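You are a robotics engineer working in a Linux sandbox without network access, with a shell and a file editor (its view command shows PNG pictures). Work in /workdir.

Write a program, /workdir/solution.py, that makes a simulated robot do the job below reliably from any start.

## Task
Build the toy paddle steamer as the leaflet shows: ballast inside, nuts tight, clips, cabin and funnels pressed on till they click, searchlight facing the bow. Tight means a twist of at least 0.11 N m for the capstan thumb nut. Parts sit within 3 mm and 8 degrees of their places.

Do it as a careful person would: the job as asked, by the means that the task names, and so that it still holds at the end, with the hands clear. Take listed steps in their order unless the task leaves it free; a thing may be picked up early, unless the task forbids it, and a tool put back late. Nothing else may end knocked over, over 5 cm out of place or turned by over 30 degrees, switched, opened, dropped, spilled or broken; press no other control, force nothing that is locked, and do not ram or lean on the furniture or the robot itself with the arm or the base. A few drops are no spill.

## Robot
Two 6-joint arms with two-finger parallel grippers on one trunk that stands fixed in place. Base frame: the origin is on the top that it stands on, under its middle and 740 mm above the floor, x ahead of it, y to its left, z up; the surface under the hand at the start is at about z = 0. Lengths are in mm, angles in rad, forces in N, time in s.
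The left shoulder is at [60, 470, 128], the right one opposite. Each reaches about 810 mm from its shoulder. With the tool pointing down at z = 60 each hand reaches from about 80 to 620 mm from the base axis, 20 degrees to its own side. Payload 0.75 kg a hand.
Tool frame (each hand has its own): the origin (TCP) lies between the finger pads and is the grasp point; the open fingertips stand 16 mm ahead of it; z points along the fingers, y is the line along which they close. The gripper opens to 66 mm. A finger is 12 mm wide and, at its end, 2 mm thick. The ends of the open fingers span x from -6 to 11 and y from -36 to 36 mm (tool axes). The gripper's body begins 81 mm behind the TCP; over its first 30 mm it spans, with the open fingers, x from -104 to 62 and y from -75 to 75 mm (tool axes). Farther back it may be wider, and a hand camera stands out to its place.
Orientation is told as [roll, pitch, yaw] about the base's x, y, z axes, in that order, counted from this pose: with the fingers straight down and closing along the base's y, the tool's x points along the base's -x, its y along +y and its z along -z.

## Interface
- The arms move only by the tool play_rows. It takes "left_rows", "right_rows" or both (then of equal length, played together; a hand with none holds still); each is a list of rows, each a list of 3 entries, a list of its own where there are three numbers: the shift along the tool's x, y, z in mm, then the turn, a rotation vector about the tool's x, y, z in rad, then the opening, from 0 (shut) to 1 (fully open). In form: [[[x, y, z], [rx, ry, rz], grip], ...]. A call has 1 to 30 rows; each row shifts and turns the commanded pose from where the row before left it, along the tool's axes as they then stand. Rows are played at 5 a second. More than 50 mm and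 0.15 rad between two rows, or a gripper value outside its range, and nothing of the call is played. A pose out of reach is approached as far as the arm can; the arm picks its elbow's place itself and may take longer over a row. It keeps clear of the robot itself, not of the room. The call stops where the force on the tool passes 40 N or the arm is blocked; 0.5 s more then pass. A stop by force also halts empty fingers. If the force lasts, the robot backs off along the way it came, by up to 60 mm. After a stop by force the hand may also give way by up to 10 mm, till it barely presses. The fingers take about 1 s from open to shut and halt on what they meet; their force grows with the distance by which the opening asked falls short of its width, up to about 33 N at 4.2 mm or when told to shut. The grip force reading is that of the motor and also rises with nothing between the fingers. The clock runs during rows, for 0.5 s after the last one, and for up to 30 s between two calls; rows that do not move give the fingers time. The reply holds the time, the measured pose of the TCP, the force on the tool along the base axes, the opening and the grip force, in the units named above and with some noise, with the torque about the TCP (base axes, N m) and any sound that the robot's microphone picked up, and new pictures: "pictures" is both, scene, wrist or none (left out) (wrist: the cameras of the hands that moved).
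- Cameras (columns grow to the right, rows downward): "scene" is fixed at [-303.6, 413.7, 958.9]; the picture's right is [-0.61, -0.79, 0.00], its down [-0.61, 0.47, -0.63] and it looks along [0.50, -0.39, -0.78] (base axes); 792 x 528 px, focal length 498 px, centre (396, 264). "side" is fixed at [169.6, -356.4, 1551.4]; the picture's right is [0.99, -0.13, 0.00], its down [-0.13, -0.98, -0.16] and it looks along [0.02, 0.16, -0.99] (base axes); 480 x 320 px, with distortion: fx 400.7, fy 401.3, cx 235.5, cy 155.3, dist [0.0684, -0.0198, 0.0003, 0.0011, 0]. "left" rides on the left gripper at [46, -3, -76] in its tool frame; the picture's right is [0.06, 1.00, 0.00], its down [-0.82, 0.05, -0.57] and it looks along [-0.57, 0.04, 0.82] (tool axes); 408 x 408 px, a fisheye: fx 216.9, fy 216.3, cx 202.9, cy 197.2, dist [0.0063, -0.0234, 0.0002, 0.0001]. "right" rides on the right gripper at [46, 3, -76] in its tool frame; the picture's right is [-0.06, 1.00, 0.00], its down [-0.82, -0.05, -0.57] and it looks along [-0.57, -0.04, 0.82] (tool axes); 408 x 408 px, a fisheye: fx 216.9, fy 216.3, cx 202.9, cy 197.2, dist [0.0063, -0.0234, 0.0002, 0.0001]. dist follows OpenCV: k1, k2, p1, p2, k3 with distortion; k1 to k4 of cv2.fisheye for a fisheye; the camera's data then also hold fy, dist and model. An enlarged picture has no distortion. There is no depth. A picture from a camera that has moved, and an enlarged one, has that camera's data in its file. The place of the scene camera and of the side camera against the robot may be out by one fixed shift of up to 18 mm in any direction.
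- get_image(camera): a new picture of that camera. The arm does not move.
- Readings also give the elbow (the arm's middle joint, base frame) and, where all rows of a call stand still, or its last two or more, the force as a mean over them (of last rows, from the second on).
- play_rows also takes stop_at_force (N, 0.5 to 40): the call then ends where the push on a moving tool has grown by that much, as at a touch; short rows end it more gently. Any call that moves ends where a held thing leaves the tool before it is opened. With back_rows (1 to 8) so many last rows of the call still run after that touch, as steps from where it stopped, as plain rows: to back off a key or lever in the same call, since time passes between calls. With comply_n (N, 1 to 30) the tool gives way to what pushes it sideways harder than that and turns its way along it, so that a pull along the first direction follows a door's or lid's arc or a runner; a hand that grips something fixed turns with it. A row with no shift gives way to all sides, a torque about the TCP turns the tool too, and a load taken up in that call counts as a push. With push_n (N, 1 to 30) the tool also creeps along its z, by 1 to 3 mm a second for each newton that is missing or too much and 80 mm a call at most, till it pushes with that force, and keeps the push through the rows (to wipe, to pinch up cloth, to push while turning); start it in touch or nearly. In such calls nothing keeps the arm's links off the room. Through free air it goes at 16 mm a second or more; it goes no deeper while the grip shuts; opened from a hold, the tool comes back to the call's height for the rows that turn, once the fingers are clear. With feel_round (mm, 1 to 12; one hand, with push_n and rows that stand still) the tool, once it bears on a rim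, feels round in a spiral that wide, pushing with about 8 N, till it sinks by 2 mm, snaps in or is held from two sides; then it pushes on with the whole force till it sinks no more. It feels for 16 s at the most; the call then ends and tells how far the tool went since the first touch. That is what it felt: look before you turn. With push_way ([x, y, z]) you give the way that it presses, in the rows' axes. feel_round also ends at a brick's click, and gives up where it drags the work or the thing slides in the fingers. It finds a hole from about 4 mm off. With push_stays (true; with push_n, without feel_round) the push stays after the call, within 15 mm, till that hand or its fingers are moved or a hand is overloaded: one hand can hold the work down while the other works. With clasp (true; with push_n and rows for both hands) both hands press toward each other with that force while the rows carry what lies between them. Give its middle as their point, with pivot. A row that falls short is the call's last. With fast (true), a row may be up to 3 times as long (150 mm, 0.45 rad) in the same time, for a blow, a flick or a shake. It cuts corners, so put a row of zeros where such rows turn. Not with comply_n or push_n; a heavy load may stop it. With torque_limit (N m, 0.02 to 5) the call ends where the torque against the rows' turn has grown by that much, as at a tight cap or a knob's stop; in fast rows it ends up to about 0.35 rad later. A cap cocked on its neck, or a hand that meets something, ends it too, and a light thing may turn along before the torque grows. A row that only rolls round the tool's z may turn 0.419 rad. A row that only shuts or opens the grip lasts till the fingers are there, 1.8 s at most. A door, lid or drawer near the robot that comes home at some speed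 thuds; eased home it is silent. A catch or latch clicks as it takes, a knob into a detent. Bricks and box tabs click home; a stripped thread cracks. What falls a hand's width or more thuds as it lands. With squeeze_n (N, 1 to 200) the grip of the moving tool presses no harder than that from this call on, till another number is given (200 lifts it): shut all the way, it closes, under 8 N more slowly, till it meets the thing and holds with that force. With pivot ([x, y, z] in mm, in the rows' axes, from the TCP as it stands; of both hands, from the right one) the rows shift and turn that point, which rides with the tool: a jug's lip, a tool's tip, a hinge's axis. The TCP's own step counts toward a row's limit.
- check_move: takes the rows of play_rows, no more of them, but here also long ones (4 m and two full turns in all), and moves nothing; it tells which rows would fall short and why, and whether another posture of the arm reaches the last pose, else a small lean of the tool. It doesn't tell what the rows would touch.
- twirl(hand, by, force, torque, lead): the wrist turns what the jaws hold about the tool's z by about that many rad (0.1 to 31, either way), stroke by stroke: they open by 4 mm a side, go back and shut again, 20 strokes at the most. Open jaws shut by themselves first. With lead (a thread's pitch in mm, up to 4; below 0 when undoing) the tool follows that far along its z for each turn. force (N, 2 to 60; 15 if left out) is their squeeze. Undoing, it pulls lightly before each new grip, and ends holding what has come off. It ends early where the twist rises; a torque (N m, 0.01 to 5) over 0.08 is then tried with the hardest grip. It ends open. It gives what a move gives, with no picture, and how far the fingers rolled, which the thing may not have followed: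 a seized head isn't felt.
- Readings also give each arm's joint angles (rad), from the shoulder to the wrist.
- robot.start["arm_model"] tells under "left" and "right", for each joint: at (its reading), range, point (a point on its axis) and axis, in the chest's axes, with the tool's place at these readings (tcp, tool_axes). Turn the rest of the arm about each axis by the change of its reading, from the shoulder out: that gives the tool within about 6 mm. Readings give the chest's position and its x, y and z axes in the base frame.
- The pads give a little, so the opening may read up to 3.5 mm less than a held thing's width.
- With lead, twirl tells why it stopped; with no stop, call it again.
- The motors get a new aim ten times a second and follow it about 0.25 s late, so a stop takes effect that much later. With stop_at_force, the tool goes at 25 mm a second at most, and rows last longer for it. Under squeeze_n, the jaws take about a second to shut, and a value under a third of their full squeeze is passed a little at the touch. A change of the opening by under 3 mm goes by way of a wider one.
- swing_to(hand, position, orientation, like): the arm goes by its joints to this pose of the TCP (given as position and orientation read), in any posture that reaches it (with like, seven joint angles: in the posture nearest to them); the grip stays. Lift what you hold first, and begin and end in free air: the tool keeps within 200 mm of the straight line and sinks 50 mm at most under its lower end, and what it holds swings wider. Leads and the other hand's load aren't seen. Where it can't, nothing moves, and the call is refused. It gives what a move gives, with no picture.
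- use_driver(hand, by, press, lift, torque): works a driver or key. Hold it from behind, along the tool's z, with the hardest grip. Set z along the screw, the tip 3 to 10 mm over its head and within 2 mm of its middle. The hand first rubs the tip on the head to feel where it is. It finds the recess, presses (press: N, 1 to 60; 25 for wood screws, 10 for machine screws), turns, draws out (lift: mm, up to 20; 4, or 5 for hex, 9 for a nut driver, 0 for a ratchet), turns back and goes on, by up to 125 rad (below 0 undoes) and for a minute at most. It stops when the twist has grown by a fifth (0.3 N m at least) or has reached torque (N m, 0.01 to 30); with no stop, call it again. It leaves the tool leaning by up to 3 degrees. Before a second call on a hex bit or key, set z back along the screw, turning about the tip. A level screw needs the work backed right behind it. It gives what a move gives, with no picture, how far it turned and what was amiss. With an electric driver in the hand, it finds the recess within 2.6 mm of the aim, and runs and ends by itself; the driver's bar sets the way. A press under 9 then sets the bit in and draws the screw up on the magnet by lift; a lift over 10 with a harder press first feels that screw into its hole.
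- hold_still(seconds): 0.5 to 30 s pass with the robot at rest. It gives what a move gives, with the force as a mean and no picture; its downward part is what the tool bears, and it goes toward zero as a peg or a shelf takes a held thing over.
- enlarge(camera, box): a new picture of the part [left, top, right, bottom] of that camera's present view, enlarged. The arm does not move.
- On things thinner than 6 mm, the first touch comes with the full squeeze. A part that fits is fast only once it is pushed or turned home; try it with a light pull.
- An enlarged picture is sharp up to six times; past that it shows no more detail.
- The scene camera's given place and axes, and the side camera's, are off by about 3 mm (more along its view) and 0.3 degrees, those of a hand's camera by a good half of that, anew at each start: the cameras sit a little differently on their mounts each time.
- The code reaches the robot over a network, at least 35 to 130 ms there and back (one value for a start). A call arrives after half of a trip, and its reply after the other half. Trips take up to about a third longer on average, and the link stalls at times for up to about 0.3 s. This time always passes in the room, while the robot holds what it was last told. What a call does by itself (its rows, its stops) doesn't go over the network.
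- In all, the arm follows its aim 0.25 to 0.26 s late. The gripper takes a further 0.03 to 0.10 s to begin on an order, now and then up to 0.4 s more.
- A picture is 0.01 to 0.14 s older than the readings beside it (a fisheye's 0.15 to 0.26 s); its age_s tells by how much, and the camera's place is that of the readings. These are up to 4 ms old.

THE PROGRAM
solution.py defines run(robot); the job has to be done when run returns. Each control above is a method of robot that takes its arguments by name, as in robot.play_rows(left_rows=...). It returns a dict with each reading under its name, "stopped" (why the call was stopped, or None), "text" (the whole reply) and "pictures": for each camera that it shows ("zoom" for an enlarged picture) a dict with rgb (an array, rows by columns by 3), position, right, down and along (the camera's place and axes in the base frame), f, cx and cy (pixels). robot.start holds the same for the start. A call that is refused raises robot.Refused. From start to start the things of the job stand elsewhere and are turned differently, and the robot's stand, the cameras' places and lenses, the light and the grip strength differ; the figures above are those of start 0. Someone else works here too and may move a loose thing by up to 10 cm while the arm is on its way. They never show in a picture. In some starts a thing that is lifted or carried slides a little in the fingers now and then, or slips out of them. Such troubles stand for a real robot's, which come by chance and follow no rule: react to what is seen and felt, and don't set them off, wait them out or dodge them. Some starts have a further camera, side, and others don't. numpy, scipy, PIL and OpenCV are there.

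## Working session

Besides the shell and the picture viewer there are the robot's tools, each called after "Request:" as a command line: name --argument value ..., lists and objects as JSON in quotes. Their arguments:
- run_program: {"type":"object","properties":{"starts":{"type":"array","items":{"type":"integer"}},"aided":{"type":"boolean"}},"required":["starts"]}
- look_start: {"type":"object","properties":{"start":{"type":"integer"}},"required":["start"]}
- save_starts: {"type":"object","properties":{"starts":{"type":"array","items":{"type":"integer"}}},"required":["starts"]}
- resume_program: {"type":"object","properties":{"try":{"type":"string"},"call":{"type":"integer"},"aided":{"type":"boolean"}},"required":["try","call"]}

Start 0 reads:
time_s: 0.0
left_position: [397.3, 469.8, 286.0]
left_orientation: [0.002, 0.009, 0.0]
left_force: [0.5, 0.6, 0.1]
left_wrist_torque: [0.02, 0.05, 0.01]
left_gripper_width: 65.9
left_grasp_force: 0.1
left_joint angles: [0.002, -0.051, 0.0, 1.438, -0.002, 1.765, 0.002]
left_elbow: [105.6, 468.1, 431.4]
right_position: [367.1, -406.5, 290.1]
right_orientation: [-0.004, 0.009, 0.002]
right_force: [0.3, 0.2, 0.7]
right_wrist_torque: [0.0, -0.06, 0.02]
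right_gripper_width: 65.9
right_grasp_force: 0.1
right_joint angles: [0.206, -0.127, 0.0, 1.508, -0.002, 1.772, 0.202]
right_elbow: [79.4, -464.0, 432.6]
chest position: [-0.1, -0.0, 127.9]
chest axes: [[1.0, -0.0002, 0.0], [0.0002, 1.0, 0.0], [0.0, 0.0, 1.0]]
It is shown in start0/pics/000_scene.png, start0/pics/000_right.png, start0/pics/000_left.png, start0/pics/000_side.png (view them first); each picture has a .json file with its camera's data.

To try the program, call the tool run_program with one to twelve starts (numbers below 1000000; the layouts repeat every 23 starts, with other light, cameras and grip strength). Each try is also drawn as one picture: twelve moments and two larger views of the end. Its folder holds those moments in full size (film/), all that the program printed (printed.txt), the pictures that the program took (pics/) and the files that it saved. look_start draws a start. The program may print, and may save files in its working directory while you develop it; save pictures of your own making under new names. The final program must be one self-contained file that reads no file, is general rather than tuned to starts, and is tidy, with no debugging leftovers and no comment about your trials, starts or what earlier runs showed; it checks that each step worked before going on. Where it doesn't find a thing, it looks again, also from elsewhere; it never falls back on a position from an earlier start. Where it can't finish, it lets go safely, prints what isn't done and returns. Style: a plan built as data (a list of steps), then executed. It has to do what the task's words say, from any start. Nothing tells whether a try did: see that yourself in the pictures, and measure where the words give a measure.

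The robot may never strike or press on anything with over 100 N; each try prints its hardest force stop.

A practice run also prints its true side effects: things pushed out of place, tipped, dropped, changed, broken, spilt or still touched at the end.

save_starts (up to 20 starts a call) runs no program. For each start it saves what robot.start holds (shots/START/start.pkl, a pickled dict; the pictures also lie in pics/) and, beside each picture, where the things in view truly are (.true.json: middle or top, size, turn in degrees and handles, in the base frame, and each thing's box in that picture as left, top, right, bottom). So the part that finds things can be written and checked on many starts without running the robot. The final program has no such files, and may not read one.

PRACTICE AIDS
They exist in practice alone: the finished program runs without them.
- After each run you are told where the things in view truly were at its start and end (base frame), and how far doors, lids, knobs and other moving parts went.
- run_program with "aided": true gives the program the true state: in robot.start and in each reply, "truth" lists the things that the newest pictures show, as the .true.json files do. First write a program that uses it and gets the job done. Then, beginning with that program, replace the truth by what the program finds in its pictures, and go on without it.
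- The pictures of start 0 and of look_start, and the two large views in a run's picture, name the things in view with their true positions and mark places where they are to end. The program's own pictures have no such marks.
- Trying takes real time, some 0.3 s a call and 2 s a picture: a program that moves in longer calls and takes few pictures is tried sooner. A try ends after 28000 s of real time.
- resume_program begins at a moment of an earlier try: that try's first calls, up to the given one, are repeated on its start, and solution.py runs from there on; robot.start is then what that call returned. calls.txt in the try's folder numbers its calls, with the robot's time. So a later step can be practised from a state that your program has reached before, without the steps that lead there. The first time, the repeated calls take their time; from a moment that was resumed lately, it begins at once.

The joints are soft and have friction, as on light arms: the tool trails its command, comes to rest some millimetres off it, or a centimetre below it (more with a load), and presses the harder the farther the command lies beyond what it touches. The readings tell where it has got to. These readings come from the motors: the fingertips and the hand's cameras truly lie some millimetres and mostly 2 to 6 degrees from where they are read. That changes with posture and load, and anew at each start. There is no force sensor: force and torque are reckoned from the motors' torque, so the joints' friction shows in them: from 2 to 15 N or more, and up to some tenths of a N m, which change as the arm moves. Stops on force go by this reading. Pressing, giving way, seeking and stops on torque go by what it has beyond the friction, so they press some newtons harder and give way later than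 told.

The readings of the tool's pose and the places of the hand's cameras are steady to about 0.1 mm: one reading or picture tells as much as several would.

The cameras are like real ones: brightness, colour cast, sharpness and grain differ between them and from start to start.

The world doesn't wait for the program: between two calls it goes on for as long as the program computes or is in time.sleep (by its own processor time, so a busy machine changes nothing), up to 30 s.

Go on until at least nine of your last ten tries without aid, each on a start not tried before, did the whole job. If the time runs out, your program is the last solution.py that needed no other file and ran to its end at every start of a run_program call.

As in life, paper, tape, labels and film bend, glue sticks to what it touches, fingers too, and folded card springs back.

```bash
cd /workdir; ls -laR . | head -60; cat start0/pics/*.json; nproc; free -g; python3 -c "import cv2, scipy, numpy; print(cv2.__version__, scipy.__version__, numpy.__version__)"; pip list 2>/dev/null
```

```text
.:
total 16
drwxr-xr-x  4 agent agent 4096 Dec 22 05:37 .
drwxr-xr-x 22 root  root  4096 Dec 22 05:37 ..
drwxr-xr-x  2 agent agent 4096 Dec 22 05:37 pics
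drwxr-xr-x  3 agent agent 4096 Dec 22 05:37 start0

./pics:
total 8
drwxr-xr-x 2 agent agent 4096 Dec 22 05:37 .
drwxr-xr-x 4 agent agent 4096 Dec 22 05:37 ..

./start0:
total 12
drwxr-xr-x 3 agent agent 4096 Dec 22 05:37 .
drwxr-xr-x 4 agent agent 4096 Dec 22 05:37 ..
drwxr-xr-x 2 agent agent 4096 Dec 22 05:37 pics

./start0/pics:
total 1176
drwxr-xr-x 2 agent agent   4096 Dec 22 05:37 .
drwxr-xr-x 3 agent agent   4096 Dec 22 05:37 ..
-rw-r--r-- 1 agent agent    269 Jan  1  1970 000_left.json
-rw-r--r-- 1 agent agent 189402 Jan  1  1970 000_left.png
-rw-r--r-- 1 agent agent    271 Jan  1  1970 000_right.json
-rw-r--r-- 1 agent agent 212970 Jan  1  1970 000_right.png
-rw-r--r-- 1 agent agent    197 Jan  1  1970 000_scene.json
-rw-r--r-- 1 agent agent 550436 Jan  1  1970 000_scene.png
-rw-r--r-- 1 agent agent    275 Jan  1  1970 000_side.json
-rw-r--r-- 1 agent agent 220684 Jan  1  1970 000_side.png
{"position": [352.1, 466.6, 361.7], "right": [-0.0601, 0.9982, 0.0026], "down": [0.8216, 0.048, 0.568], "along": [0.5668, 0.0363, -0.8231], "f": 216.9, "cx": 202.9, "cy": 197.2, "fy": 216.3, "dist": [0.0063, -0.0234, 0.0002, 0.0001], "model": "fisheye", "age_s": 0.223}{"position": [320.8, -403.2, 366.1], "right": [0.0584, 0.9983, -0.005], "down": [0.8218, -0.0452, 0.568], "along": [0.5668, -0.0372, -0.823], "f": 216.9, "cx": 202.9, "cy": 197.2, "fy": 216.3, "dist": [0.0063, -0.0234, 0.0002, 0.0001], "model": "fisheye", "age_s": 0.194}{"position": [-303.6, 413.7, 958.9], "right": [-0.6101, -0.7923, 0.0], "down": [-0.6146, 0.4732, -0.6312], "along": [0.5001, -0.3851, -0.7757], "f": 498.1, "cx": 396.0, "cy": 264.0, "age_s": 0.058}{"position": [169.6, -356.4, 1551.4], "right": [0.9919, -0.1269, 0.0], "down": [-0.1254, -0.9797, -0.1567], "along": [0.0199, 0.1554, -0.9877], "f": 400.7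, "cx": 235.5, "cy": 155.3, "fy": 401.3, "dist": [0.0684, -0.0198, 0.0003, 0.0011, 0], "model": "radial", "age_s": 0.112}2
               total        used        free      shared  buff/cache   available
Mem:               3           0           3           0           0           3
Swap:              0           0           0
4.12.0 1.16.1 2.3.5
```

View /workdir/start0/pics/000_scene.png

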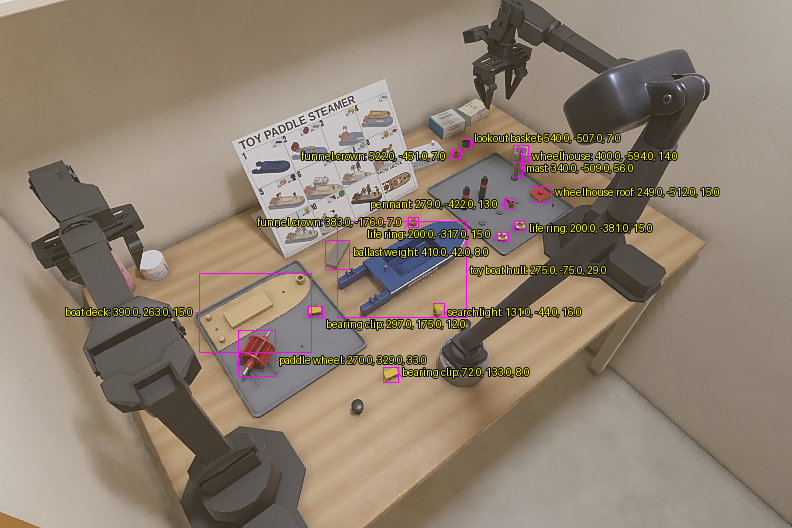

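View /workdir/start0/pics/000_right.png

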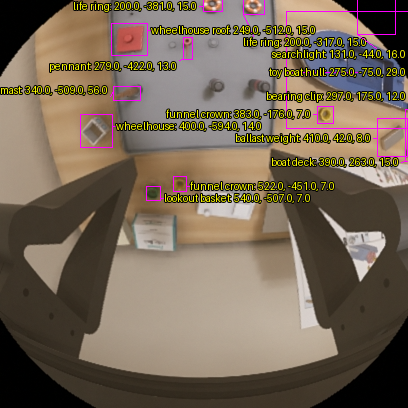

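View /workdir/start0/pics/000_left.png

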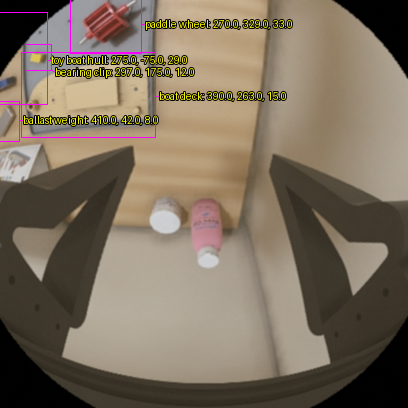

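View /workdir/start0/pics/000_side.png

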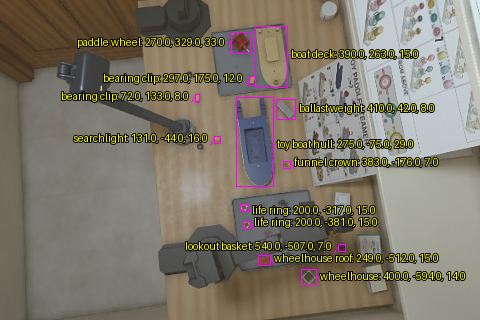

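Request:
save_starts --starts '[0,1,2,3,4,5,6,7,8,9,10,11,12,13,14,15,16,17,18,19]'

```text
shots/0: start.pkl, pics/000_scene.true.json, pics/000_right.true.json, pics/000_left.true.json, pics/000_side.true.json
shots/1: start.pkl, pics/000_scene.true.json, pics/000_right.true.json, pics/000_left.true.json, pics/000_side.true.json
shots/2: start.pkl, pics/000_scene.true.json, pics/000_right.true.json, pics/000_left.true.json, pics/000_side.true.json
shots/3: start.pkl, pics/000_scene.true.json, pics/000_right.true.json, pics/000_left.true.json, pics/000_side.true.json
shots/4: start.pkl, pics/000_scene.true.json, pics/000_right.true.json, pics/000_left.true.json, pics/000_side.true.json
shots/5: start.pkl, pics/000_scene.true.json, pics/000_right.true.json, pics/000_left.true.json, pics/000_side.true.json
shots/6: start.pkl, pics/000_scene.true.json, pics/000_right.true.json, pics/000_left.true.json, pics/000_side.true.json
shots/7: start.pkl, pics/000_scene.true.json, pics/000_right.true.json, pics/000_left.true.json, pics/000_side.true.json
shots/8: start.pkl, pics/000_scene.true.json, pics/000_right.true.json, pics/000_left.true.json, pics/000_side.true.json
shots/9: start.pkl, pics/000_scene.true.json, pics/000_right.true.json, pics/000_left.true.json, pics/000_side.true.json
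shots/10: start.pkl, pics/000_scene.true.json, pics/000_right.true.json, pics/000_left.true.json, pics/000_side.true.json
shots/11: start.pkl, pics/000_scene.true.json, pics/000_right.true.json, pics/000_left.true.json, pics/000_side.true.json
shots/12: start.pkl, pics/000_scene.true.json, pics/000_right.true.json, pics/000_left.true.json, pics/000_side.true.json
shots/13: start.pkl, pics/000_scene.true.json, pics/000_right.true.json, pics/000_left.true.json, pics/000_side.true.json
shots/14: start.pkl, pics/000_scene.true.json, pics/000_right.true.json, pics/000_left.true.json, pics/000_side.true.json
shots/15: start.pkl, pics/000_scene.true.json, pics/000_right.true.json, pics/000_left.true.json, pics/000_side.true.json
shots/16: start.pkl, pics/000_scene.true.json, pics/000_right.true.json, pics/000_left.true.json, pics/000_side.true.json
shots/17: start.pkl, pics/000_scene.true.json, pics/000_right.true.json, pics/000_left.true.json, pics/000_side.true.json
shots/18: start.pkl, pics/000_scene.true.json, pics/000_right.true.json, pics/000_left.true.json, pics/000_side.true.json
shots/19: start.pkl, pics/000_scene.true.json, pics/000_right.true.json, pics/000_left.true.json, pics/000_side.true.json
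```

```bash
cd /workdir; cat > solution.py <<'EOF'
import numpy as np
from PIL import Image
def run(robot):
    print(robot.start.keys())
    print(robot.start.get('truth'))
    print(robot.start['arm_model'])
    print(robot.start['text'])
    for i,b in enumerate([[225,70,425,265],[230,110,330,210],[300,75,400,175],[250,170,350,270],[320,130,420,230],[325,205,475,325],[190,250,370,420],[420,130,580,260]]):
        r=robot.enlarge(camera='scene',box=b)
        p=r['pictures']['zoom']
        print(p['rgb'].shape,{k:v for k,v in p.items() if k!='rgb'}, r['time_s'] if 'time_s' in r else r.keys())
EOF
```

```text
(no output)
```

Request:
run_program --starts '[0]' --aided true

```text
start 0: the program ran to its end; ended at 1 s after 8 calls; force stops 0; side effects: none; picture: runs/002_start0/film.png
truly, at the start (base frame, mm): toy boat hull middle [275.0, -75.0, 29.0], turned -90.0 degrees; ballast weight middle [410.0, 42.0, 8.0], turned 124.0 degrees; paddle wheel middle [270.0, 329.0, 33.0], turned 33.0 degrees; boat deck middle [390.0, 263.0, 15.0], turned -90.0 degrees; life ring middle [200.0, -317.0, 15.0], turned -90.0 degrees; life ring middle [200.0, -381.0, 15.0], turned -90.0 degrees; wheelhouse middle [400.0, -594.0, 14.0], turned -145.0 degrees; wheelhouse roof middle [249.0, -512.0, 15.0], turned 83.0 degrees; searchlight middle [131.0, -44.0, 16.0], turned 170.0 degrees; funnel crown middle [522.0, -451.0, 7.0], turned -162.0 degrees; funnel crown middle [383.0, -176.0, 7.0], turned -23.0 degrees; mast middle [340.0, -509.0, 56.0], turned -90.0 degrees; lookout basket middle [540.0, -507.0, 7.0], turned 8.0 degrees; pennant middle [279.0, -422.0, 13.0], turned 176.0 degrees; bearing clip middle [297.0, 175.0, 12.0], turned 65.0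 degrees; bearing clip middle [72.0, 133.0, 8.0], turned -103.0 degrees
truly, at the end (base frame, mm): toy boat hull middle [275.0, -75.0, 29.0], turned -90.0 degrees; ballast weight middle [410.0, 42.0, 8.0], turned 124.0 degrees; paddle wheel middle [270.0, 329.0, 33.0], turned 33.0 degrees; boat deck middle [390.0, 263.0, 15.0], turned -90.0 degrees; life ring middle [200.0, -317.0, 15.0], turned -90.0 degrees; life ring middle [200.0, -381.0, 15.0], turned -90.0 degrees; wheelhouse middle [400.0, -594.0, 14.0], turned -145.0 degrees; wheelhouse roof middle [249.0, -512.0, 15.0], turned 83.0 degrees; searchlight middle [131.0, -44.0, 16.0], turned 170.0 degrees; funnel crown middle [522.0, -451.0, 7.0], turned -162.0 degrees; funnel crown middle [383.0, -176.0, 7.0], turned -23.0 degrees; mast middle [340.0, -509.0, 56.0], turned -90.0 degrees; lookout basket middle [540.0, -507.0, 7.0], turned 8.0 degrees; pennant middle [279.0, -422.0, 13.0], turned 176.0 degrees; bearing clip middle [297.0, 175.0, 12.0], turned 65.0 degrees; bearing clip middle [72.0, 133.0, 8.0], turned -103.0 degrees
an f, cx and cy of its own', 'truth', 'pictures'])
(528, 792, 3) {'position': array([-303.6,  413.7,  958.9]), 'right': array([-0.6101, -0.7923,  0.    ]), 'down': array([-0.6146,  0.4732, -0.6312]), 'along': array([ 0.5001, -0.3851, -0.7757]), 'f': 2630.2, 'cx': 1008.5, 'cy': 813.1, 'age_s': 0.078} dict_keys(['stopped', 'text', '5.28 times; it has an f, cx and cy of its own', 'truth', 'pictures'])
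(528, 792, 3) {'position': array([-303.6,  413.7,  958.9]), 'right': array([-0.6101, -0.7923,  0.    ]), 'down': array([-0.6146,  0.4732, -0.6312]), 'along': array([ 0.5001, -0.3851, -0.7757]), 'f': 2630.2, 'cx': 638.9, 'cy': 997.9, 'age_s': 0.085} dict_keys(['stopped', 'text', '5.28 times; it has an f, cx and cy of its own', 'truth', 'pictures'])
(528, 792, 3) {'position': array([-303.6,  413.7,  958.9]), 'right': array([-0.6101, -0.7923,  0.    ]), 'down': array([-0.6146,  0.4732, -0.6312]), 'along': array([ 0.5001, -0.3851, -0.7757]), 'f': 2630.2, 'cx': 902.9, 'cy': 496.3, 'age_s': 0.092} dict_keys(['stopped', 'text', '5.28 times; it has an f, cx and cy of its own', 'truth', 'pictures'])
(528, 792, 3) {'position': array([-303.6,  413.7,  958.9]), 'right': array([-0.6101, -0.7923,  0.    ]), 'down': array([-0.6146,  0.4732, -0.6312]), 'along': array([ 0.5001, -0.3851, -0.7757]), 'f': 2630.2, 'cx': 533.3, 'cy': 707.5, 'age_s': 0.089} dict_keys(['stopped', 'text', '5.28 times; it has an f, cx and cy of its own', 'truth', 'pictures'])
(528, 792, 3) {'position': array([-303.6,  413.7,  958.9]), 'right': array([-0.6101, -0.7923,  0.    ]), 'down': array([-0.6146,  0.4732, -0.6312]), 'along': array([ 0.5001, -0.3851, -0.7757]), 'f': 2191.8, 'cx': 378.4, 'cy': 259.6, 'age_s': 0.076} dict_keys(['stopped', 'text', '4.40 times; it has an f, cx and cy of its own', 'truth', 'pictures'])
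(528, 792, 3) {'position': array([-303.6,  413.7,  958.9]), 'right': array([-0.6101, -0.7923,  0.    ]), 'down': array([-0.6146,  0.4732, -0.6312]), 'along': array([ 0.5001, -0.3851, -0.7757]), 'f': 1547.2, 'cx': 756.3, 'cy': 43.5, 'age_s': 0.073} dict_keys(['stopped', 'text', '3.11 times; it has an f, cx and cy of its own', 'truth', 'pictures'])
(528, 792, 3) {'position': array([-303.6,  413.7,  958.9]), 'right': array([-0.6101, -0.7923,  0.    ]), 'down': array([-0.6146,  0.4732, -0.6312]), 'along': array([ 0.5001, -0.3851, -0.7757]), 'f': 2023.2, 'cx': -26.4, 'cy': 544.2, 'age_s': 0.08} dict_keys(['stopped', 'text', '4.06 times; it has an f, cx and cy of its own', 'truth', 'pictures'])
```

```bash
cd /workdir; ls runs/002_start0 runs/002_start0/*/; cat shots/0/pics/000_scene.true.json; python3 - <<'EOF'
import pickle
s=pickle.load(open('shots/0/start.pkl','rb'))
print(s.keys()); print(s['arm_model']); print(s['text'][:1500])
EOF
```

```text
runs/002_start0:
calls.txt
film
film.png
pics
printed.txt
solution.py

runs/002_start0/film/:
00_0s.png
01_0s.png
02_0s.png
03_0s.png
04_0s.png
05_0s.png
06_1s.png
07_1s.png
08_1s.png
09_1s.png
10_1s.png
11_1s.png

runs/002_start0/pics/:
000_left.json
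000_left.png
000_right.json
000_right.png
000_scene.json
000_scene.png
000_side.json
000_side.png
001_zoom.json
001_zoom.png
002_zoom.json
002_zoom.png
003_zoom.json
003_zoom.png
004_zoom.json
004_zoom.png
005_zoom.json
005_zoom.png
006_zoom.json
006_zoom.png
007_zoom.json
007_zoom.png
008_zoom.json
008_zoom.png
{"time_s": 0.0, "things": [{"name": "toy boat hull", "centre": [275.0, -75.0, 29.0], "size": [340.0, 110.0, 58.0], "yaw": -90.0, "tilt": 0, "foot_top_z": [0.0, 58.0], "box": [337, 221, 466, 317]}, {"name": "ballast weight", "centre": [410.0, 42.0, 8.0], "size": [80.0, 30.0, 16.0], "yaw": 124.0, "tilt": 0, "foot_top_z": [0.0, 16.0], "box": [325, 240, 349, 269]}, {"name": "paddle wheel", "centre": [270.0, 329.0, 33.0], "size": [58.0, 108.0, 58.0], "yaw": 33.0, "tilt": 0, "foot_top_z": [4.0, 62.0], "box": [238, 330, 275, 376]}, {"name": "boat deck", "centre": [390.0, 263.0, 15.0], "size": [254.0, 104.0, 22.0], "yaw": -90.0, "tilt": 0, "foot_top_z": [4.0, 26.0], "box": [199, 273, 311, 352]}, {"name": "life ring", "centre": [200.0, -317.0, 15.0], "size": [28.0, 28.0, 8.0], "yaw": -90.0, "tilt": 0, "foot_top_z": [11.0, 19.0], "box": [497, 232, 508, 241]}, {"name": "life ring", "centre": [200.0, -381.0, 15.0], "size": [28.0, 28.0, 8.0], "yaw": -90.0, "tilt": 0, "foot_top_z": [11.0, 19.0], "box": [514, 221, 525, 230]}, {"name": "wheelhouse", "centre": [400.0, -594.0, 14.0], "size": [36.0, 36.0, 28.0], "yaw": -145.0, "tilt": 0, "foot_top_z": [0.0, 28.0], "box": [513, 145, 528, 162]}, {"name": "wheelhouse roof", "centre": [249.0, -512.0, 15.0], "size": [44.0, 44.0, 21.0], "yaw": 83.0, "tilt": 0, "foot_top_z": [4.0, 25.0], "box": [529, 186, 551, 202]}, {"name": "searchlight", "centre": [131.0, -44.0, 16.0], "size": [21.0, 21.0, 31.0], "yaw": 170.0, "tilt": 0, "foot_top_z":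 [0.0, 31.0], "box": [433, 303, 444, 317]}, {"name": "funnel crown", "centre": [522.0, -451.0, 7.0], "size": [25.0, 25.0, 13.0], "yaw": -162.0, "tilt": 0, "foot_top_z": [0.0, 13.0], "box": [452, 149, 460, 158]}, {"name": "funnel crown", "centre": [383.0, -176.0, 7.0], "size": [25.0, 25.0, 13.0], "yaw": -23.0, "tilt": 0, "foot_top_z": [0.0, 13.0], "box": [408, 217, 418, 227]}, {"name": "mast", "centre": [340.0, -509.0, 56.0], "size": [12.0, 12.0, 104.0], "yaw": -90.0, "tilt": 0, "foot_top_z": [4.0, 108.0], "box": [513, 149, 522, 177]}, {"name": "lookout basket", "centre": [540.0, -507.0, 7.0], "size": [26.0, 26.0, 14.0], "yaw": 8.0, "tilt": 0, "foot_top_z": [0.0, 14.0], "box": [461, 139, 470, 148]}, {"name": "pennant", "centre": [279.0, -422.0, 13.0], "size": [36.0, 12.0, 18.0], "yaw": 176.0, "tilt": 0, "foot_top_z": [4.0, 22.0], "box": [504, 198, 515, 208]}, {"name": "bearing clip", "centre": [297.0, 175.0, 12.0], "size": [28.0, 16.0, 16.0], "yaw": 65.0, "tilt": 0, "foot_top_z": [4.0, 20.0], "box": [308, 306, 322, 317]}, {"name": "bearing clip", "centre": [72.0, 133.0, 8.0], "size": [28.0, 16.0, 16.0], "yaw": -103.0, "tilt": 0, "foot_top_z": [0.0, 16.0], "box": [383, 367, 398, 382]}]}dict_keys(['stopped', 'text', 'time_s', 'left_position', 'left_orientation', 'left_force', 'left_wrist_torque', 'left_gripper_width', 'left_grasp_force', 'left_joint angles', 'left_elbow', 'right_position', 'right_orientation', 'right_force', 'right_wrist_torque', 'right_gripper_width', 'right_grasp_force', 'right_joint angles', 'right_elbow', 'chest position', 'chest axes', 'pictures', 'arm_model'])
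{'left': {'at': [0.00227, -0.05114, 0.0, 1.43763, -0.00262, 1.76488, 0.00157], 'range': [[-3.05433, 3.05433], [-1.81514, 1.22173], [0.0, 0.0], [0.03491, 3.10669], [-3.05433, 3.05433], [-1.8326, 2.19911], [-3.05433, 3.05433]], 'point': [[60.0, 470.0, -48.0], [60.0, 470.0, 0.0], [60.0, 470.0, 0.0], [104.1, 469.9, 302.7], [300.8, 469.5, 339.3], [399.1, 469.2, 357.7], [398.0, 469.5, 252.9]], 'axis': [[0.0, 0.0, -1.0], [0.0023, 1.0, 0.0], [0.0, 0.0, 0.0], [0.0023, 1.0, 0.0], [-0.9831, 0.0022, -0.1833], [0.0018, 1.0, 0.0026], [0.0098, -0.0026, 0.9999]], 'slides': [False, False, False, False, False, False, False], 'tcp': [397.2, 469.7, 157.9], 'tool_axes': [[-1.0, -0.0006, 0.009], [-0.0005, 1.0, 0.0026], [-0.009, 0.0026, -1.0]]}, 'right': {'at': [0.2056, -0.12654, 0.0, 1.50727, -0.00175, 1.77168, 0.20298], 'range': [[-3.05433, 3.05433], [-1.81514, 1.22173], [0.0, 0.0], [0.03491, 3.10669], [-3.05433, 3.05433], [-1.8326, 2.19911], [-3.05433, 3.05433]], 'point': [[60.0, -470.0, -48.0], [60.0, -470.0, 0.0], [60.0, -470.0, 0.0], [80.8, -465.7, 305.2], [273.0, -425.6, 342.9], [369.2, -405.5, 361.8], [368.1, -406.0, 257.1]], 'axis': [[0.0, 0.0, 1.0], [-0.2041, 0.979, 0.0], [0.0, 0.0, 0.0], [-0.2041, 0.979, 0.0], [0.9613, 0.2004, 0.1889], [-0.2037, 0.979, -0.0018], [-0.0103, -0.0039, -0.9999]], 'slides': [False, False, False, False, False, False, False], 'tcp': [367.2, -406.3, 162.1], 'tool_axes': [[-1.0, -0.0014, 0.0095], [-0.0014, 1.0, -0.0039], [-0.0095, -0.0039, -0.9999]]}}
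time_s: 0.0
left_position: [397.3, 469.8, 286.0]
left_orientation: [0.002, 0.009, 0.0]
left_force: [0.5, 0.6, 0.1]
left_wrist_torque: [0.02, 0.05, 0.01]
left_gripper_width: 65.9
left_grasp_force: 0.1
left_joint angles: [0.002, -0.051, 0.0, 1.438, -0.002, 1.765, 0.002]
left_elbow: [105.6, 468.1, 431.4]
right_position: [367.1, -406.5, 290.1]
right_orientation: [-0.004, 0.009, 0.002]
right_force: [0.3, 0.2, 0.7]
right_wrist_torque: [0.0, -0.06, 0.02]
right_gripper_width: 65.9
right_grasp_force: 0.1
right_joint angles: [0.206, -0.127, 0.0, 1.508, -0.002, 1.772, 0.202]
right_elbow: [79.4, -464.0, 432.6]
chest position: [-0.1, -0.0, 127.9]
chest axes: [[1.0, -0.0002, 0.0], [0.0002, 1.0, 0.0], [0.0, 0.0, 1.0]]
```

View /workdir/runs/002_start0/pics/002_zoom.png

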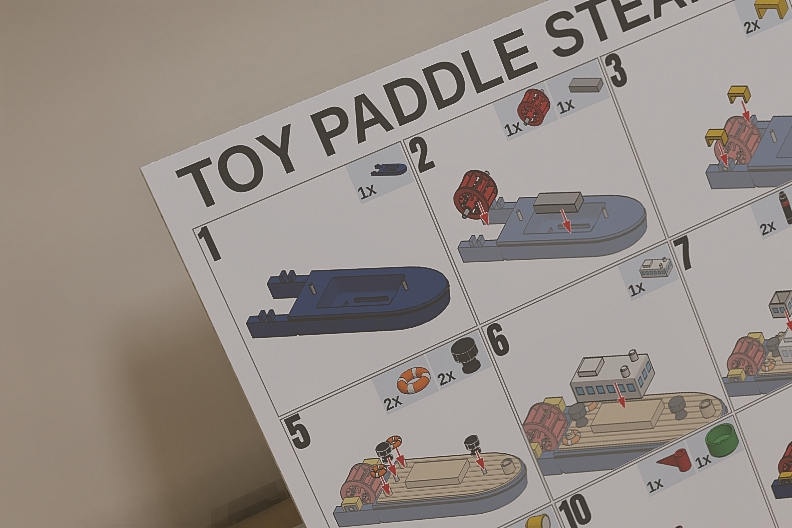

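View /workdir/runs/002_start0/pics/003_zoom.png

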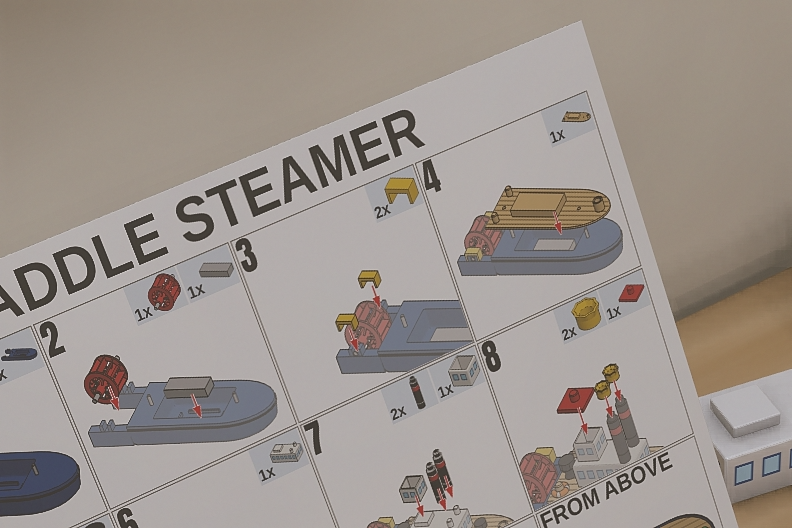

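View /workdir/runs/002_start0/pics/004_zoom.png

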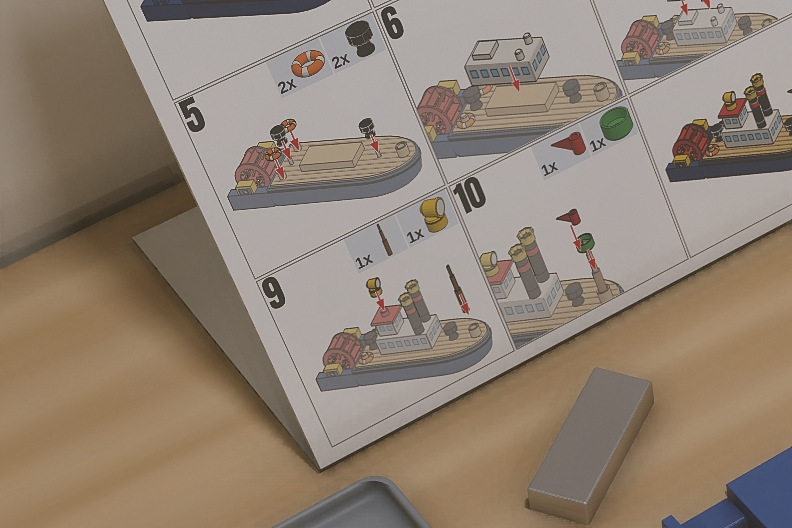

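View /workdir/runs/002_start0/pics/005_zoom.png

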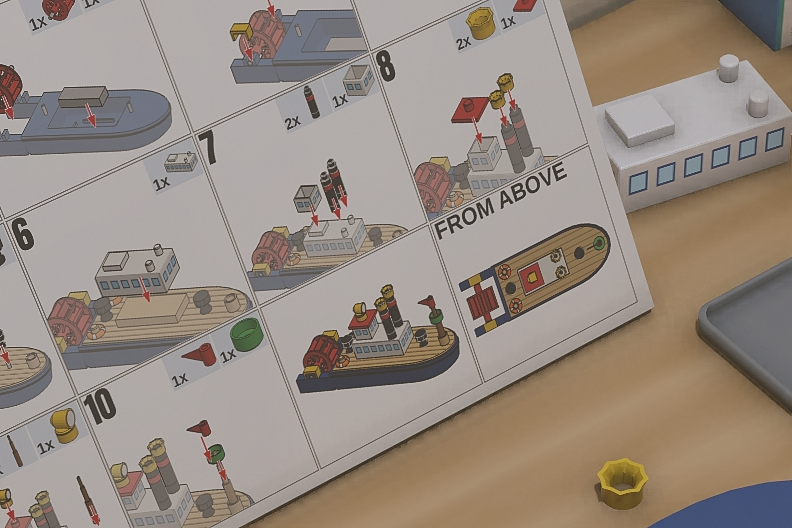

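View /workdir/runs/002_start0/pics/006_zoom.png

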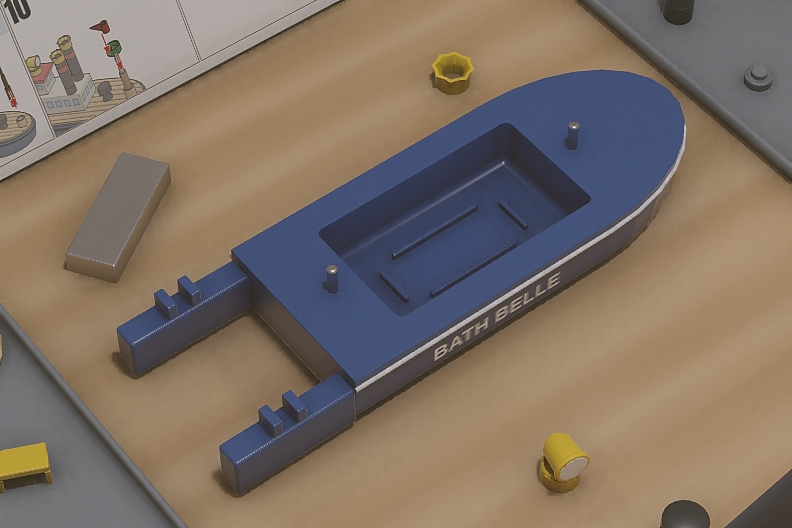

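View /workdir/runs/002_start0/pics/007_zoom.png

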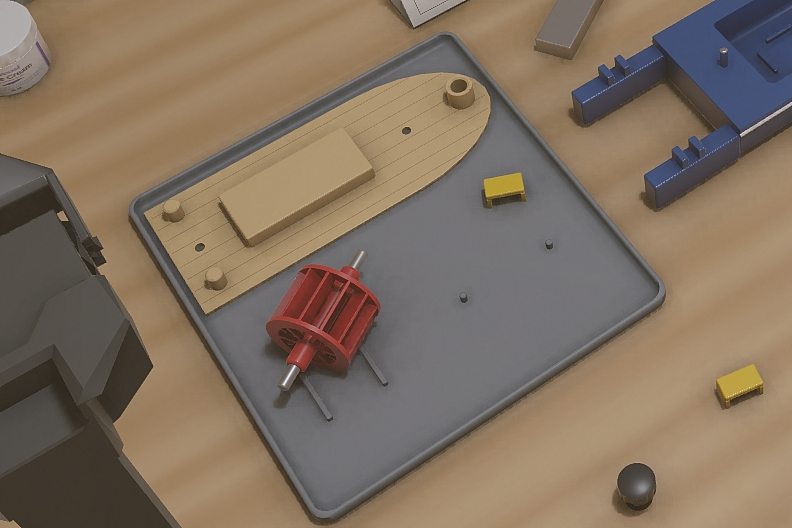

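View /workdir/runs/002_start0/pics/008_zoom.png

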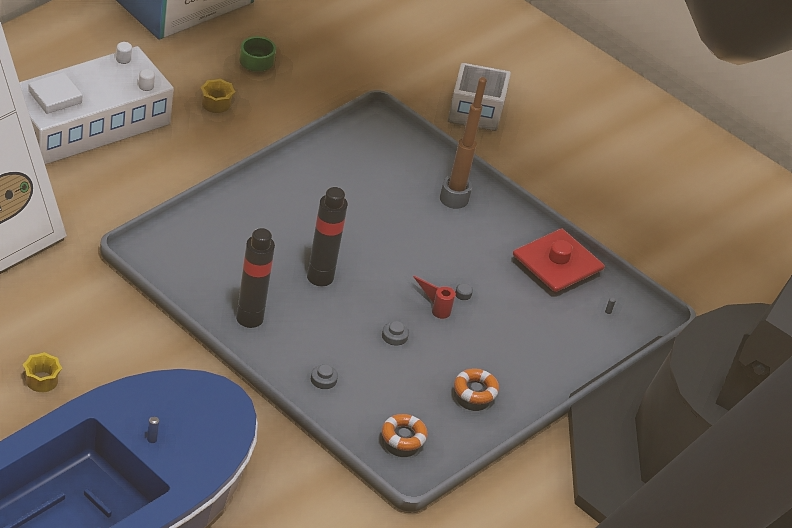

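```bash
cd /workdir; python3 - <<'EOF'
import pickle, json, glob, numpy as np
from PIL import Image
ims=[]
for k in range(20):
    s=pickle.load(open(f'shots/{k}/start.pkl','rb'))
    T={}
    for f in sorted(glob.glob(f'shots/{k}/pics/*.true.json')):
        for t in json.load(open(f))['things']:
            T[(t['name'],tuple(t['centre']))]=t
    p=s['pictures']['scene']
    print(k,list(s['pictures']),p['position'],p['f'],len(T),[ (t['centre'],t['yaw']) for t in T.values() if 'hull' in t['name']], s['left_position'],s['right_position'])
    ims.append(p['rgb'])
    if k<2: print(sorted(set(n for n,c in T)))
names={}
for k in range(20):
    for f in sorted(glob.glob(f'shots/{k}/pics/*.true.json')):
        for t in json.load(open(f))['things']:
            names.setdefault(t['name'],set()).add((tuple(t['size']),t['tilt'],tuple(t['foot_top_z'])))
for n,v in names.items(): print(n,v)
M=np.vstack([np.hstack([im[40:460,130:730] for im in ims[r*3+1:r*3+4]]) for r in range(3)])
Image.fromarray(M).save('pics/m1.png')
EOF
```

```text
0 ['scene', 'right', 'left', 'side'] [-303.6  413.7  958.9] 498.1 16 [([275.0, -75.0, 29.0], -90.0)] [397.3, 469.8, 286.0] [367.1, -406.5, 290.1]
['ballast weight', 'bearing clip', 'boat deck', 'funnel crown', 'life ring', 'lookout basket', 'mast', 'paddle wheel', 'pennant', 'searchlight', 'toy boat hull', 'wheelhouse', 'wheelhouse roof']
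1 ['scene', 'right', 'left', 'side'] [-138.4  622.6  865.5] 611.3 16 [([318.0, 21.0, 29.0], -89.0)] [351.3, 44.6, 223.0] [379.8, -295.1, 225.2]
['ballast weight', 'bearing clip', 'boat deck', 'funnel crown', 'life ring', 'lookout basket', 'mast', 'paddle wheel', 'pennant', 'searchlight', 'toy boat hull', 'wheelhouse', 'wheelhouse roof']
2 ['scene', 'right', 'left', 'side'] [ -59.8   32.8 1093.4] 602.5 16 [([342.0, 37.0, 29.0], -85.0)] [289.9, 5.4, 223.7] [402.7, -332.6, 255.7]
3 ['scene', 'right', 'left', 'side'] [-333.4  595.4  784.5] 638.1 16 [([340.0, 12.0, 29.0], -90.0)] [290.2, 7.1, 222.6] [295.5, -296.5, 310.2]
4 ['scene', 'right', 'left', 'side'] [-124.1  483.1  917.6] 565.0 16 [([269.0, -32.0, 29.0], -89.0)] [396.3, 469.3, 243.4] [329.5, -357.2, 247.4]
5 ['scene', 'right', 'left', 'side'] [-133.1  462.5  885.5] 519.0 16 [([325.0, -25.0, 29.0], -90.0)] [395.8, 469.5, 204.5] [328.7, -364.2, 316.7]
6 ['scene', 'right', 'left', 'side'] [-107.8  477.6 1010.9] 611.0 16 [([325.0, 25.0, 29.0], -90.0)] [395.7, 469.4, 204.8] [348.8, -433.5, 318.9]
7 ['scene', 'right', 'left', 'side'] [ -20.9   83.5 1206. ] 661.1 16 [([255.0, -77.0, 29.0], 80.0)] [395.0, 471.2, 204.3] [287.2, -343.9, 317.3]
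8 ['scene', 'right', 'left', 'side'] [   8.2  148.2 1152.2] 570.2 16 [([318.0, -130.0, 29.0], -156.0)] [395.6, 470.5, 204.1] [264.7, -397.4, 347.4]
9 ['scene', 'right', 'left', 'side'] [-148.   260.  1522.1] 725.3 16 [([325.0, 75.0, 29.0], -90.0)] [333.1, 119.7, 224.7] [310.0, -171.4, 279.3]
10 ['scene', 'right', 'left', 'side'] [-114.7  547.   950.4] 537.7 16 [([311.0, -31.0, 29.0], 84.0)] [396.4, 470.4, 269.0] [338.7, -301.0, 272.6]
11 ['scene', 'right', 'left', 'side'] [-239.8  500.1  813. ] 577.9 16 [([317.0, -86.0, 29.0], -92.0)] [395.6, 470.6, 204.3] [254.0, -371.1, 327.7]
12 ['scene', 'right', 'left', 'side'] [ 464.7  226.  1525.7] 707.0 16 [([316.0, 88.0, 29.0], -91.0)] [289.9, 12.6, 223.7] [286.3, -208.1, 313.0]
13 ['scene', 'right', 'left', 'side'] [  23.4  298.3 1112.1] 564.2 16 [([334.0, 94.0, 29.0], 1.0)] [340.7, 99.8, 225.0] [282.7, -213.8, 302.5]
14 ['scene', 'right', 'left', 'side'] [-275.4  442.   970.7] 725.3 16 [([317.0, -65.0, 29.0], -87.0)] [396.0, 469.5, 205.1] [353.2, -468.9, 307.8]
15 ['scene', 'right', 'left', 'side'] [ -90.4  534.1 1007.8] 630.6 16 [([327.0, 86.0, 29.0], -89.0)] [284.6, 56.1, 265.9] [312.5, -167.6, 282.4]
16 ['scene', 'right', 'left', 'side'] [-361.2  673.4  768.8] 725.3 16 [([285.0, 56.0, 29.0], -90.0)] [396.9, 470.9, 296.1] [359.2, -334.5, 300.0]
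17 ['scene', 'right', 'left', 'side'] [-207.9  561.3  952.4] 578.8 16 [([277.0, 36.0, 29.0], -94.0)] [289.6, 20.5, 224.5] [349.5, -396.2, 263.5]
18 ['scene', 'right', 'left', 'side'] [ -96.8  152.  1214.6] 725.3 16 [([350.0, 21.0, 29.0], -87.0)] [350.7, 52.5, 223.5] [291.6, -201.5, 299.7]
19 ['scene', 'right', 'left', 'side'] [  43.6  -90.  1189.1] 531.8 16 [([328.0, -81.0, 29.0], -81.0)] [396.9, 469.4, 276.5] [352.3, -461.0, 281.0]
toy boat hull {((340.0, 110.0, 58.0), 0, (0.0, 58.0))}
ballast weight {((80.0, 30.0, 16.0), 0, (0.0, 16.0)), ((80.0, 30.0, 16.0), 0, (4.0, 20.0))}
paddle wheel {((58.0, 108.0, 58.0), 0, (0.0, 58.0)), ((58.0, 108.0, 58.0), 0, (4.0, 62.0)), ((58.0, 108.0, 58.0), 1, (4.0, 62.0))}
boat deck {((254.0, 104.0, 22.0), 0, (4.0, 26.0))}
life ring {((28.0, 28.0, 8.0), 0, (11.0, 19.0))}
wheelhouse {((36.0, 36.0, 28.0), 0, (0.0, 28.0)), ((36.0, 36.0, 28.0), 0, (4.0, 32.0))}
wheelhouse roof {((44.0, 44.0, 21.0), 0, (0.0, 21.0)), ((44.0, 44.0, 21.0), 0, (4.0, 25.0))}
searchlight {((21.0, 21.0, 31.0), 0, (0.0, 31.0)), ((21.0, 21.0, 31.0), 0, (4.0, 35.0))}
funnel crown {((25.0, 25.0, 13.0), 0, (4.0, 17.0)), ((25.0, 25.0, 13.0), 19, (2.0, 25.0)), ((25.0, 25.0, 13.0), 0, (0.0, 13.0))}
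mast {((12.0, 12.0, 104.0), 0, (4.0, 108.0))}
lookout basket {((26.0, 26.0, 14.0), 0, (4.0, 18.0)), ((26.0, 26.0, 14.0), 0, (0.0, 14.0))}
pennant {((36.0, 12.0, 18.0), 0, (4.0, 22.0)), ((36.0, 12.0, 18.0), 3, (4.0, 24.0)), ((36.0, 12.0, 18.0), 0, (0.0, 18.0))}
bearing clip {((28.0, 16.0, 16.0), 0, (0.0, 16.0)), ((28.0, 16.0, 16.0), 8, (1.0, 21.0)), ((28.0, 16.0, 16.0), 0, (4.0, 20.0)), ((28.0, 16.0, 16.0), 9, (0.0, 20.0))}
capstan thumb nut {((24.0, 24.0, 27.0), 0, (4.0, 31.0))}
```

View /workdir/pics/m1.png

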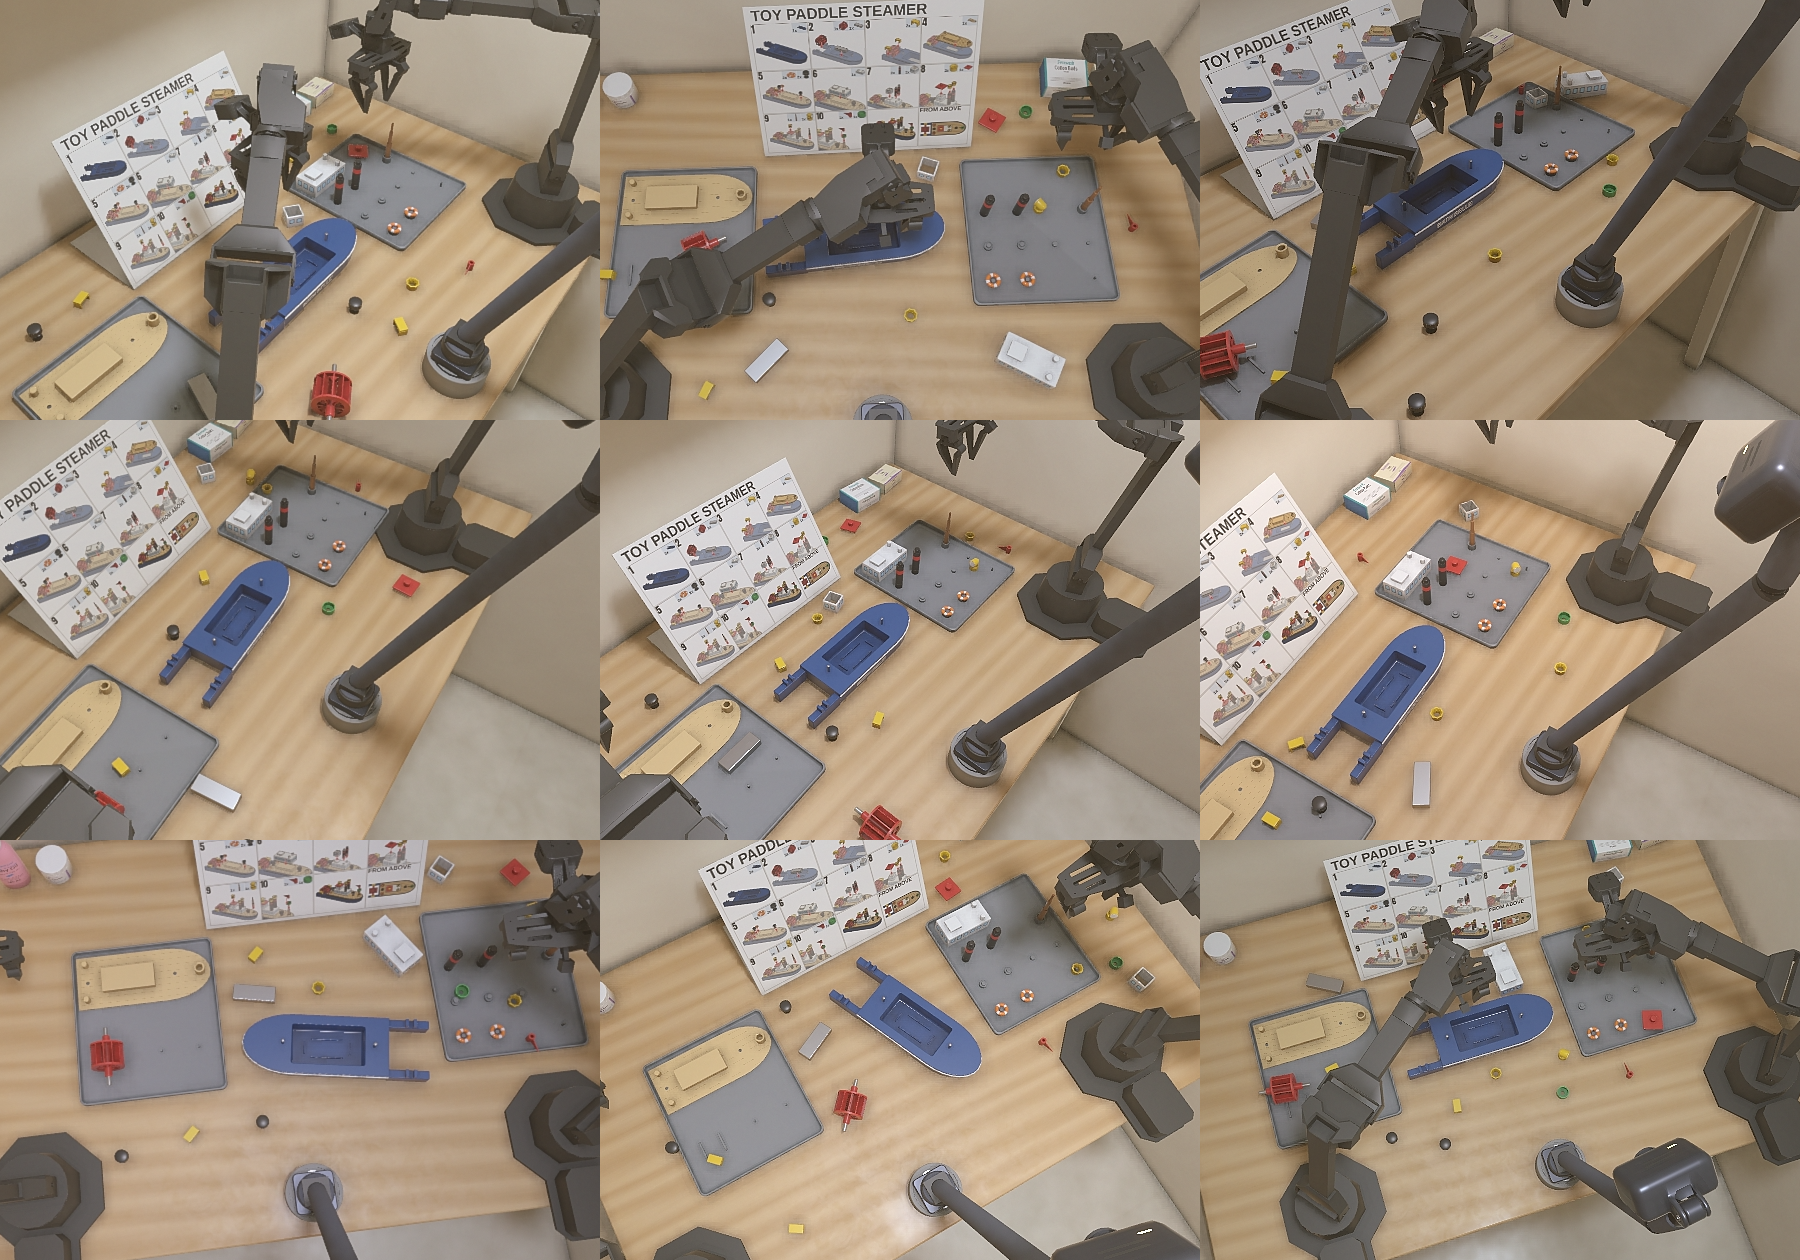

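```bash
cd /workdir; mkdir -p dev; cat > dev/base.py <<'EOF'
import numpy as np, pickle, time, os
from scipy.spatial.transform import Rotation as Rot
R0=np.diag([-1.,1,-1])
def rot_rpy(o): return Rot.from_euler('xyz',o).as_matrix()@R0
def rpy(R): return Rot.from_matrix(R@R0.T).as_euler('xyz')
class H:
    def __init__(s,robot,side):
        s.r=robot;s.side=side;s.last=robot.start
        s.p=np.array(robot.start[side+'_position'],float);s.R=rot_rpy(robot.start[side+'_orientation']);s.g=1.
    def pos(s): return np.array(s.last[s.side+'_position'])
    def rot(s): return rot_rpy(s.last[s.side+'_orientation'])
    def rows(s,p,R,g,step=40,n=1):
        rv=Rot.from_matrix(s.R.T@R).as_rotvec();d=p-s.p
        n=max(n,int(np.ceil(np.linalg.norm(d)/step)),int(np.ceil(np.linalg.norm(rv)/.14)))
        out=[]
        for i in range(n):
            out.append([(s.R.T@d/n).tolist(),(rv/n).tolist(),g]); s.R=s.R@Rot.from_rotvec(rv/n).as_matrix()
        s.p=np.array(p,float);s.g=g
        return out
    def play(s,rows,**k):
        for i in range(0,len(rows),30):
            s.last=s.r.play_rows(**{s.side+'_rows':rows[i:i+30]},**k)
        return s.last
    def go(s,p,o=None,g=None,step=40,n=1,**k):
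        R=s.R if o is None else (rot_rpy(o) if np.ndim(o)==1 else o)
        return s.play(s.rows(np.array(p,float),R,s.g if g is None else g,step,n),**k)
    def show(s,tag=''):
        l=s.last;d=s.side
        print(tag,'t',l['time_s'],'cmd',s.p.round(1),'err',(s.pos()-s.p).round(1),'rot',np.degrees(Rot.from_matrix(s.rot()@s.R.T).as_rotvec()).round(1),'F',l[d+'_force'],'w',l[d+'_gripper_width'],l['stopped'] or '')
EOF
cat dev/base.py > solution.py; cat >> solution.py <<'EOF'
def run(robot):
    t0=time.time()
    print(os.getcwd(),os.listdir('.'),os.cpu_count())
    h=H(robot,'right')
    h.go([300,-100,250],[0,0,0]);h.show('go')
    print(h.last['text'])
    h.go([300,-100,120]);h.show('down')
    h.go(h.p);h.show('rest')
    for ax in range(3):
        for d in [1]*6+[-1]*8+[1,1]:
            e=np.zeros(3);e[ax]=d*1.5
            h.go(h.p+e);h.show(f'ax{ax}')
    print('real',time.time()-t0)
    for tgt in ([330,-100,120],[300,-100,120],[300,-70,120],[300,-100,120],[300,-100,150],[300,-100,120],[300,-100,90],[300,-100,120]):
        tgt=np.array(tgt,float)
        h.go(tgt);h.show('go')
        rows=[]
        for k,a in enumerate([8,8,6,6,4,4,3,3,2,2,1,1,0]):
            rows+=h.rows(tgt+a*(-1)**k*np.array([.6,.6,.6]),h.R,1.)
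        h.play(rows);h.show('  dither')
    print('real',time.time()-t0)
    r=robot.swing_to(hand='right',position=[300,-200,200],orientation=[0,0,1.0]);print(r['text'])
    print('real',time.time()-t0)
    r=robot.get_image(camera='right');print(r['text'])
    print('real',time.time()-t0)
    r=robot.enlarge(camera='right',box=[100,100,300,300]);print(r['text'],{k:(v if k!='rgb' else v.shape) for k,v in r['pictures']['zoom'].items()})
    print('real',time.time()-t0)
    r=robot.enlarge(camera='right',box=[0,0,408,408]);print(r['text'],{k:(v if k!='rgb' else v.shape) for k,v in r['pictures']['zoom'].items()})
    r=robot.enlarge(camera='right',box=[20,20,120,80]);print(r['text'],{k:(v if k!='rgb' else v.shape) for k,v in r['pictures']['zoom'].items()})
    print('real',time.time()-t0)
EOF
```

```text
(no output)
```

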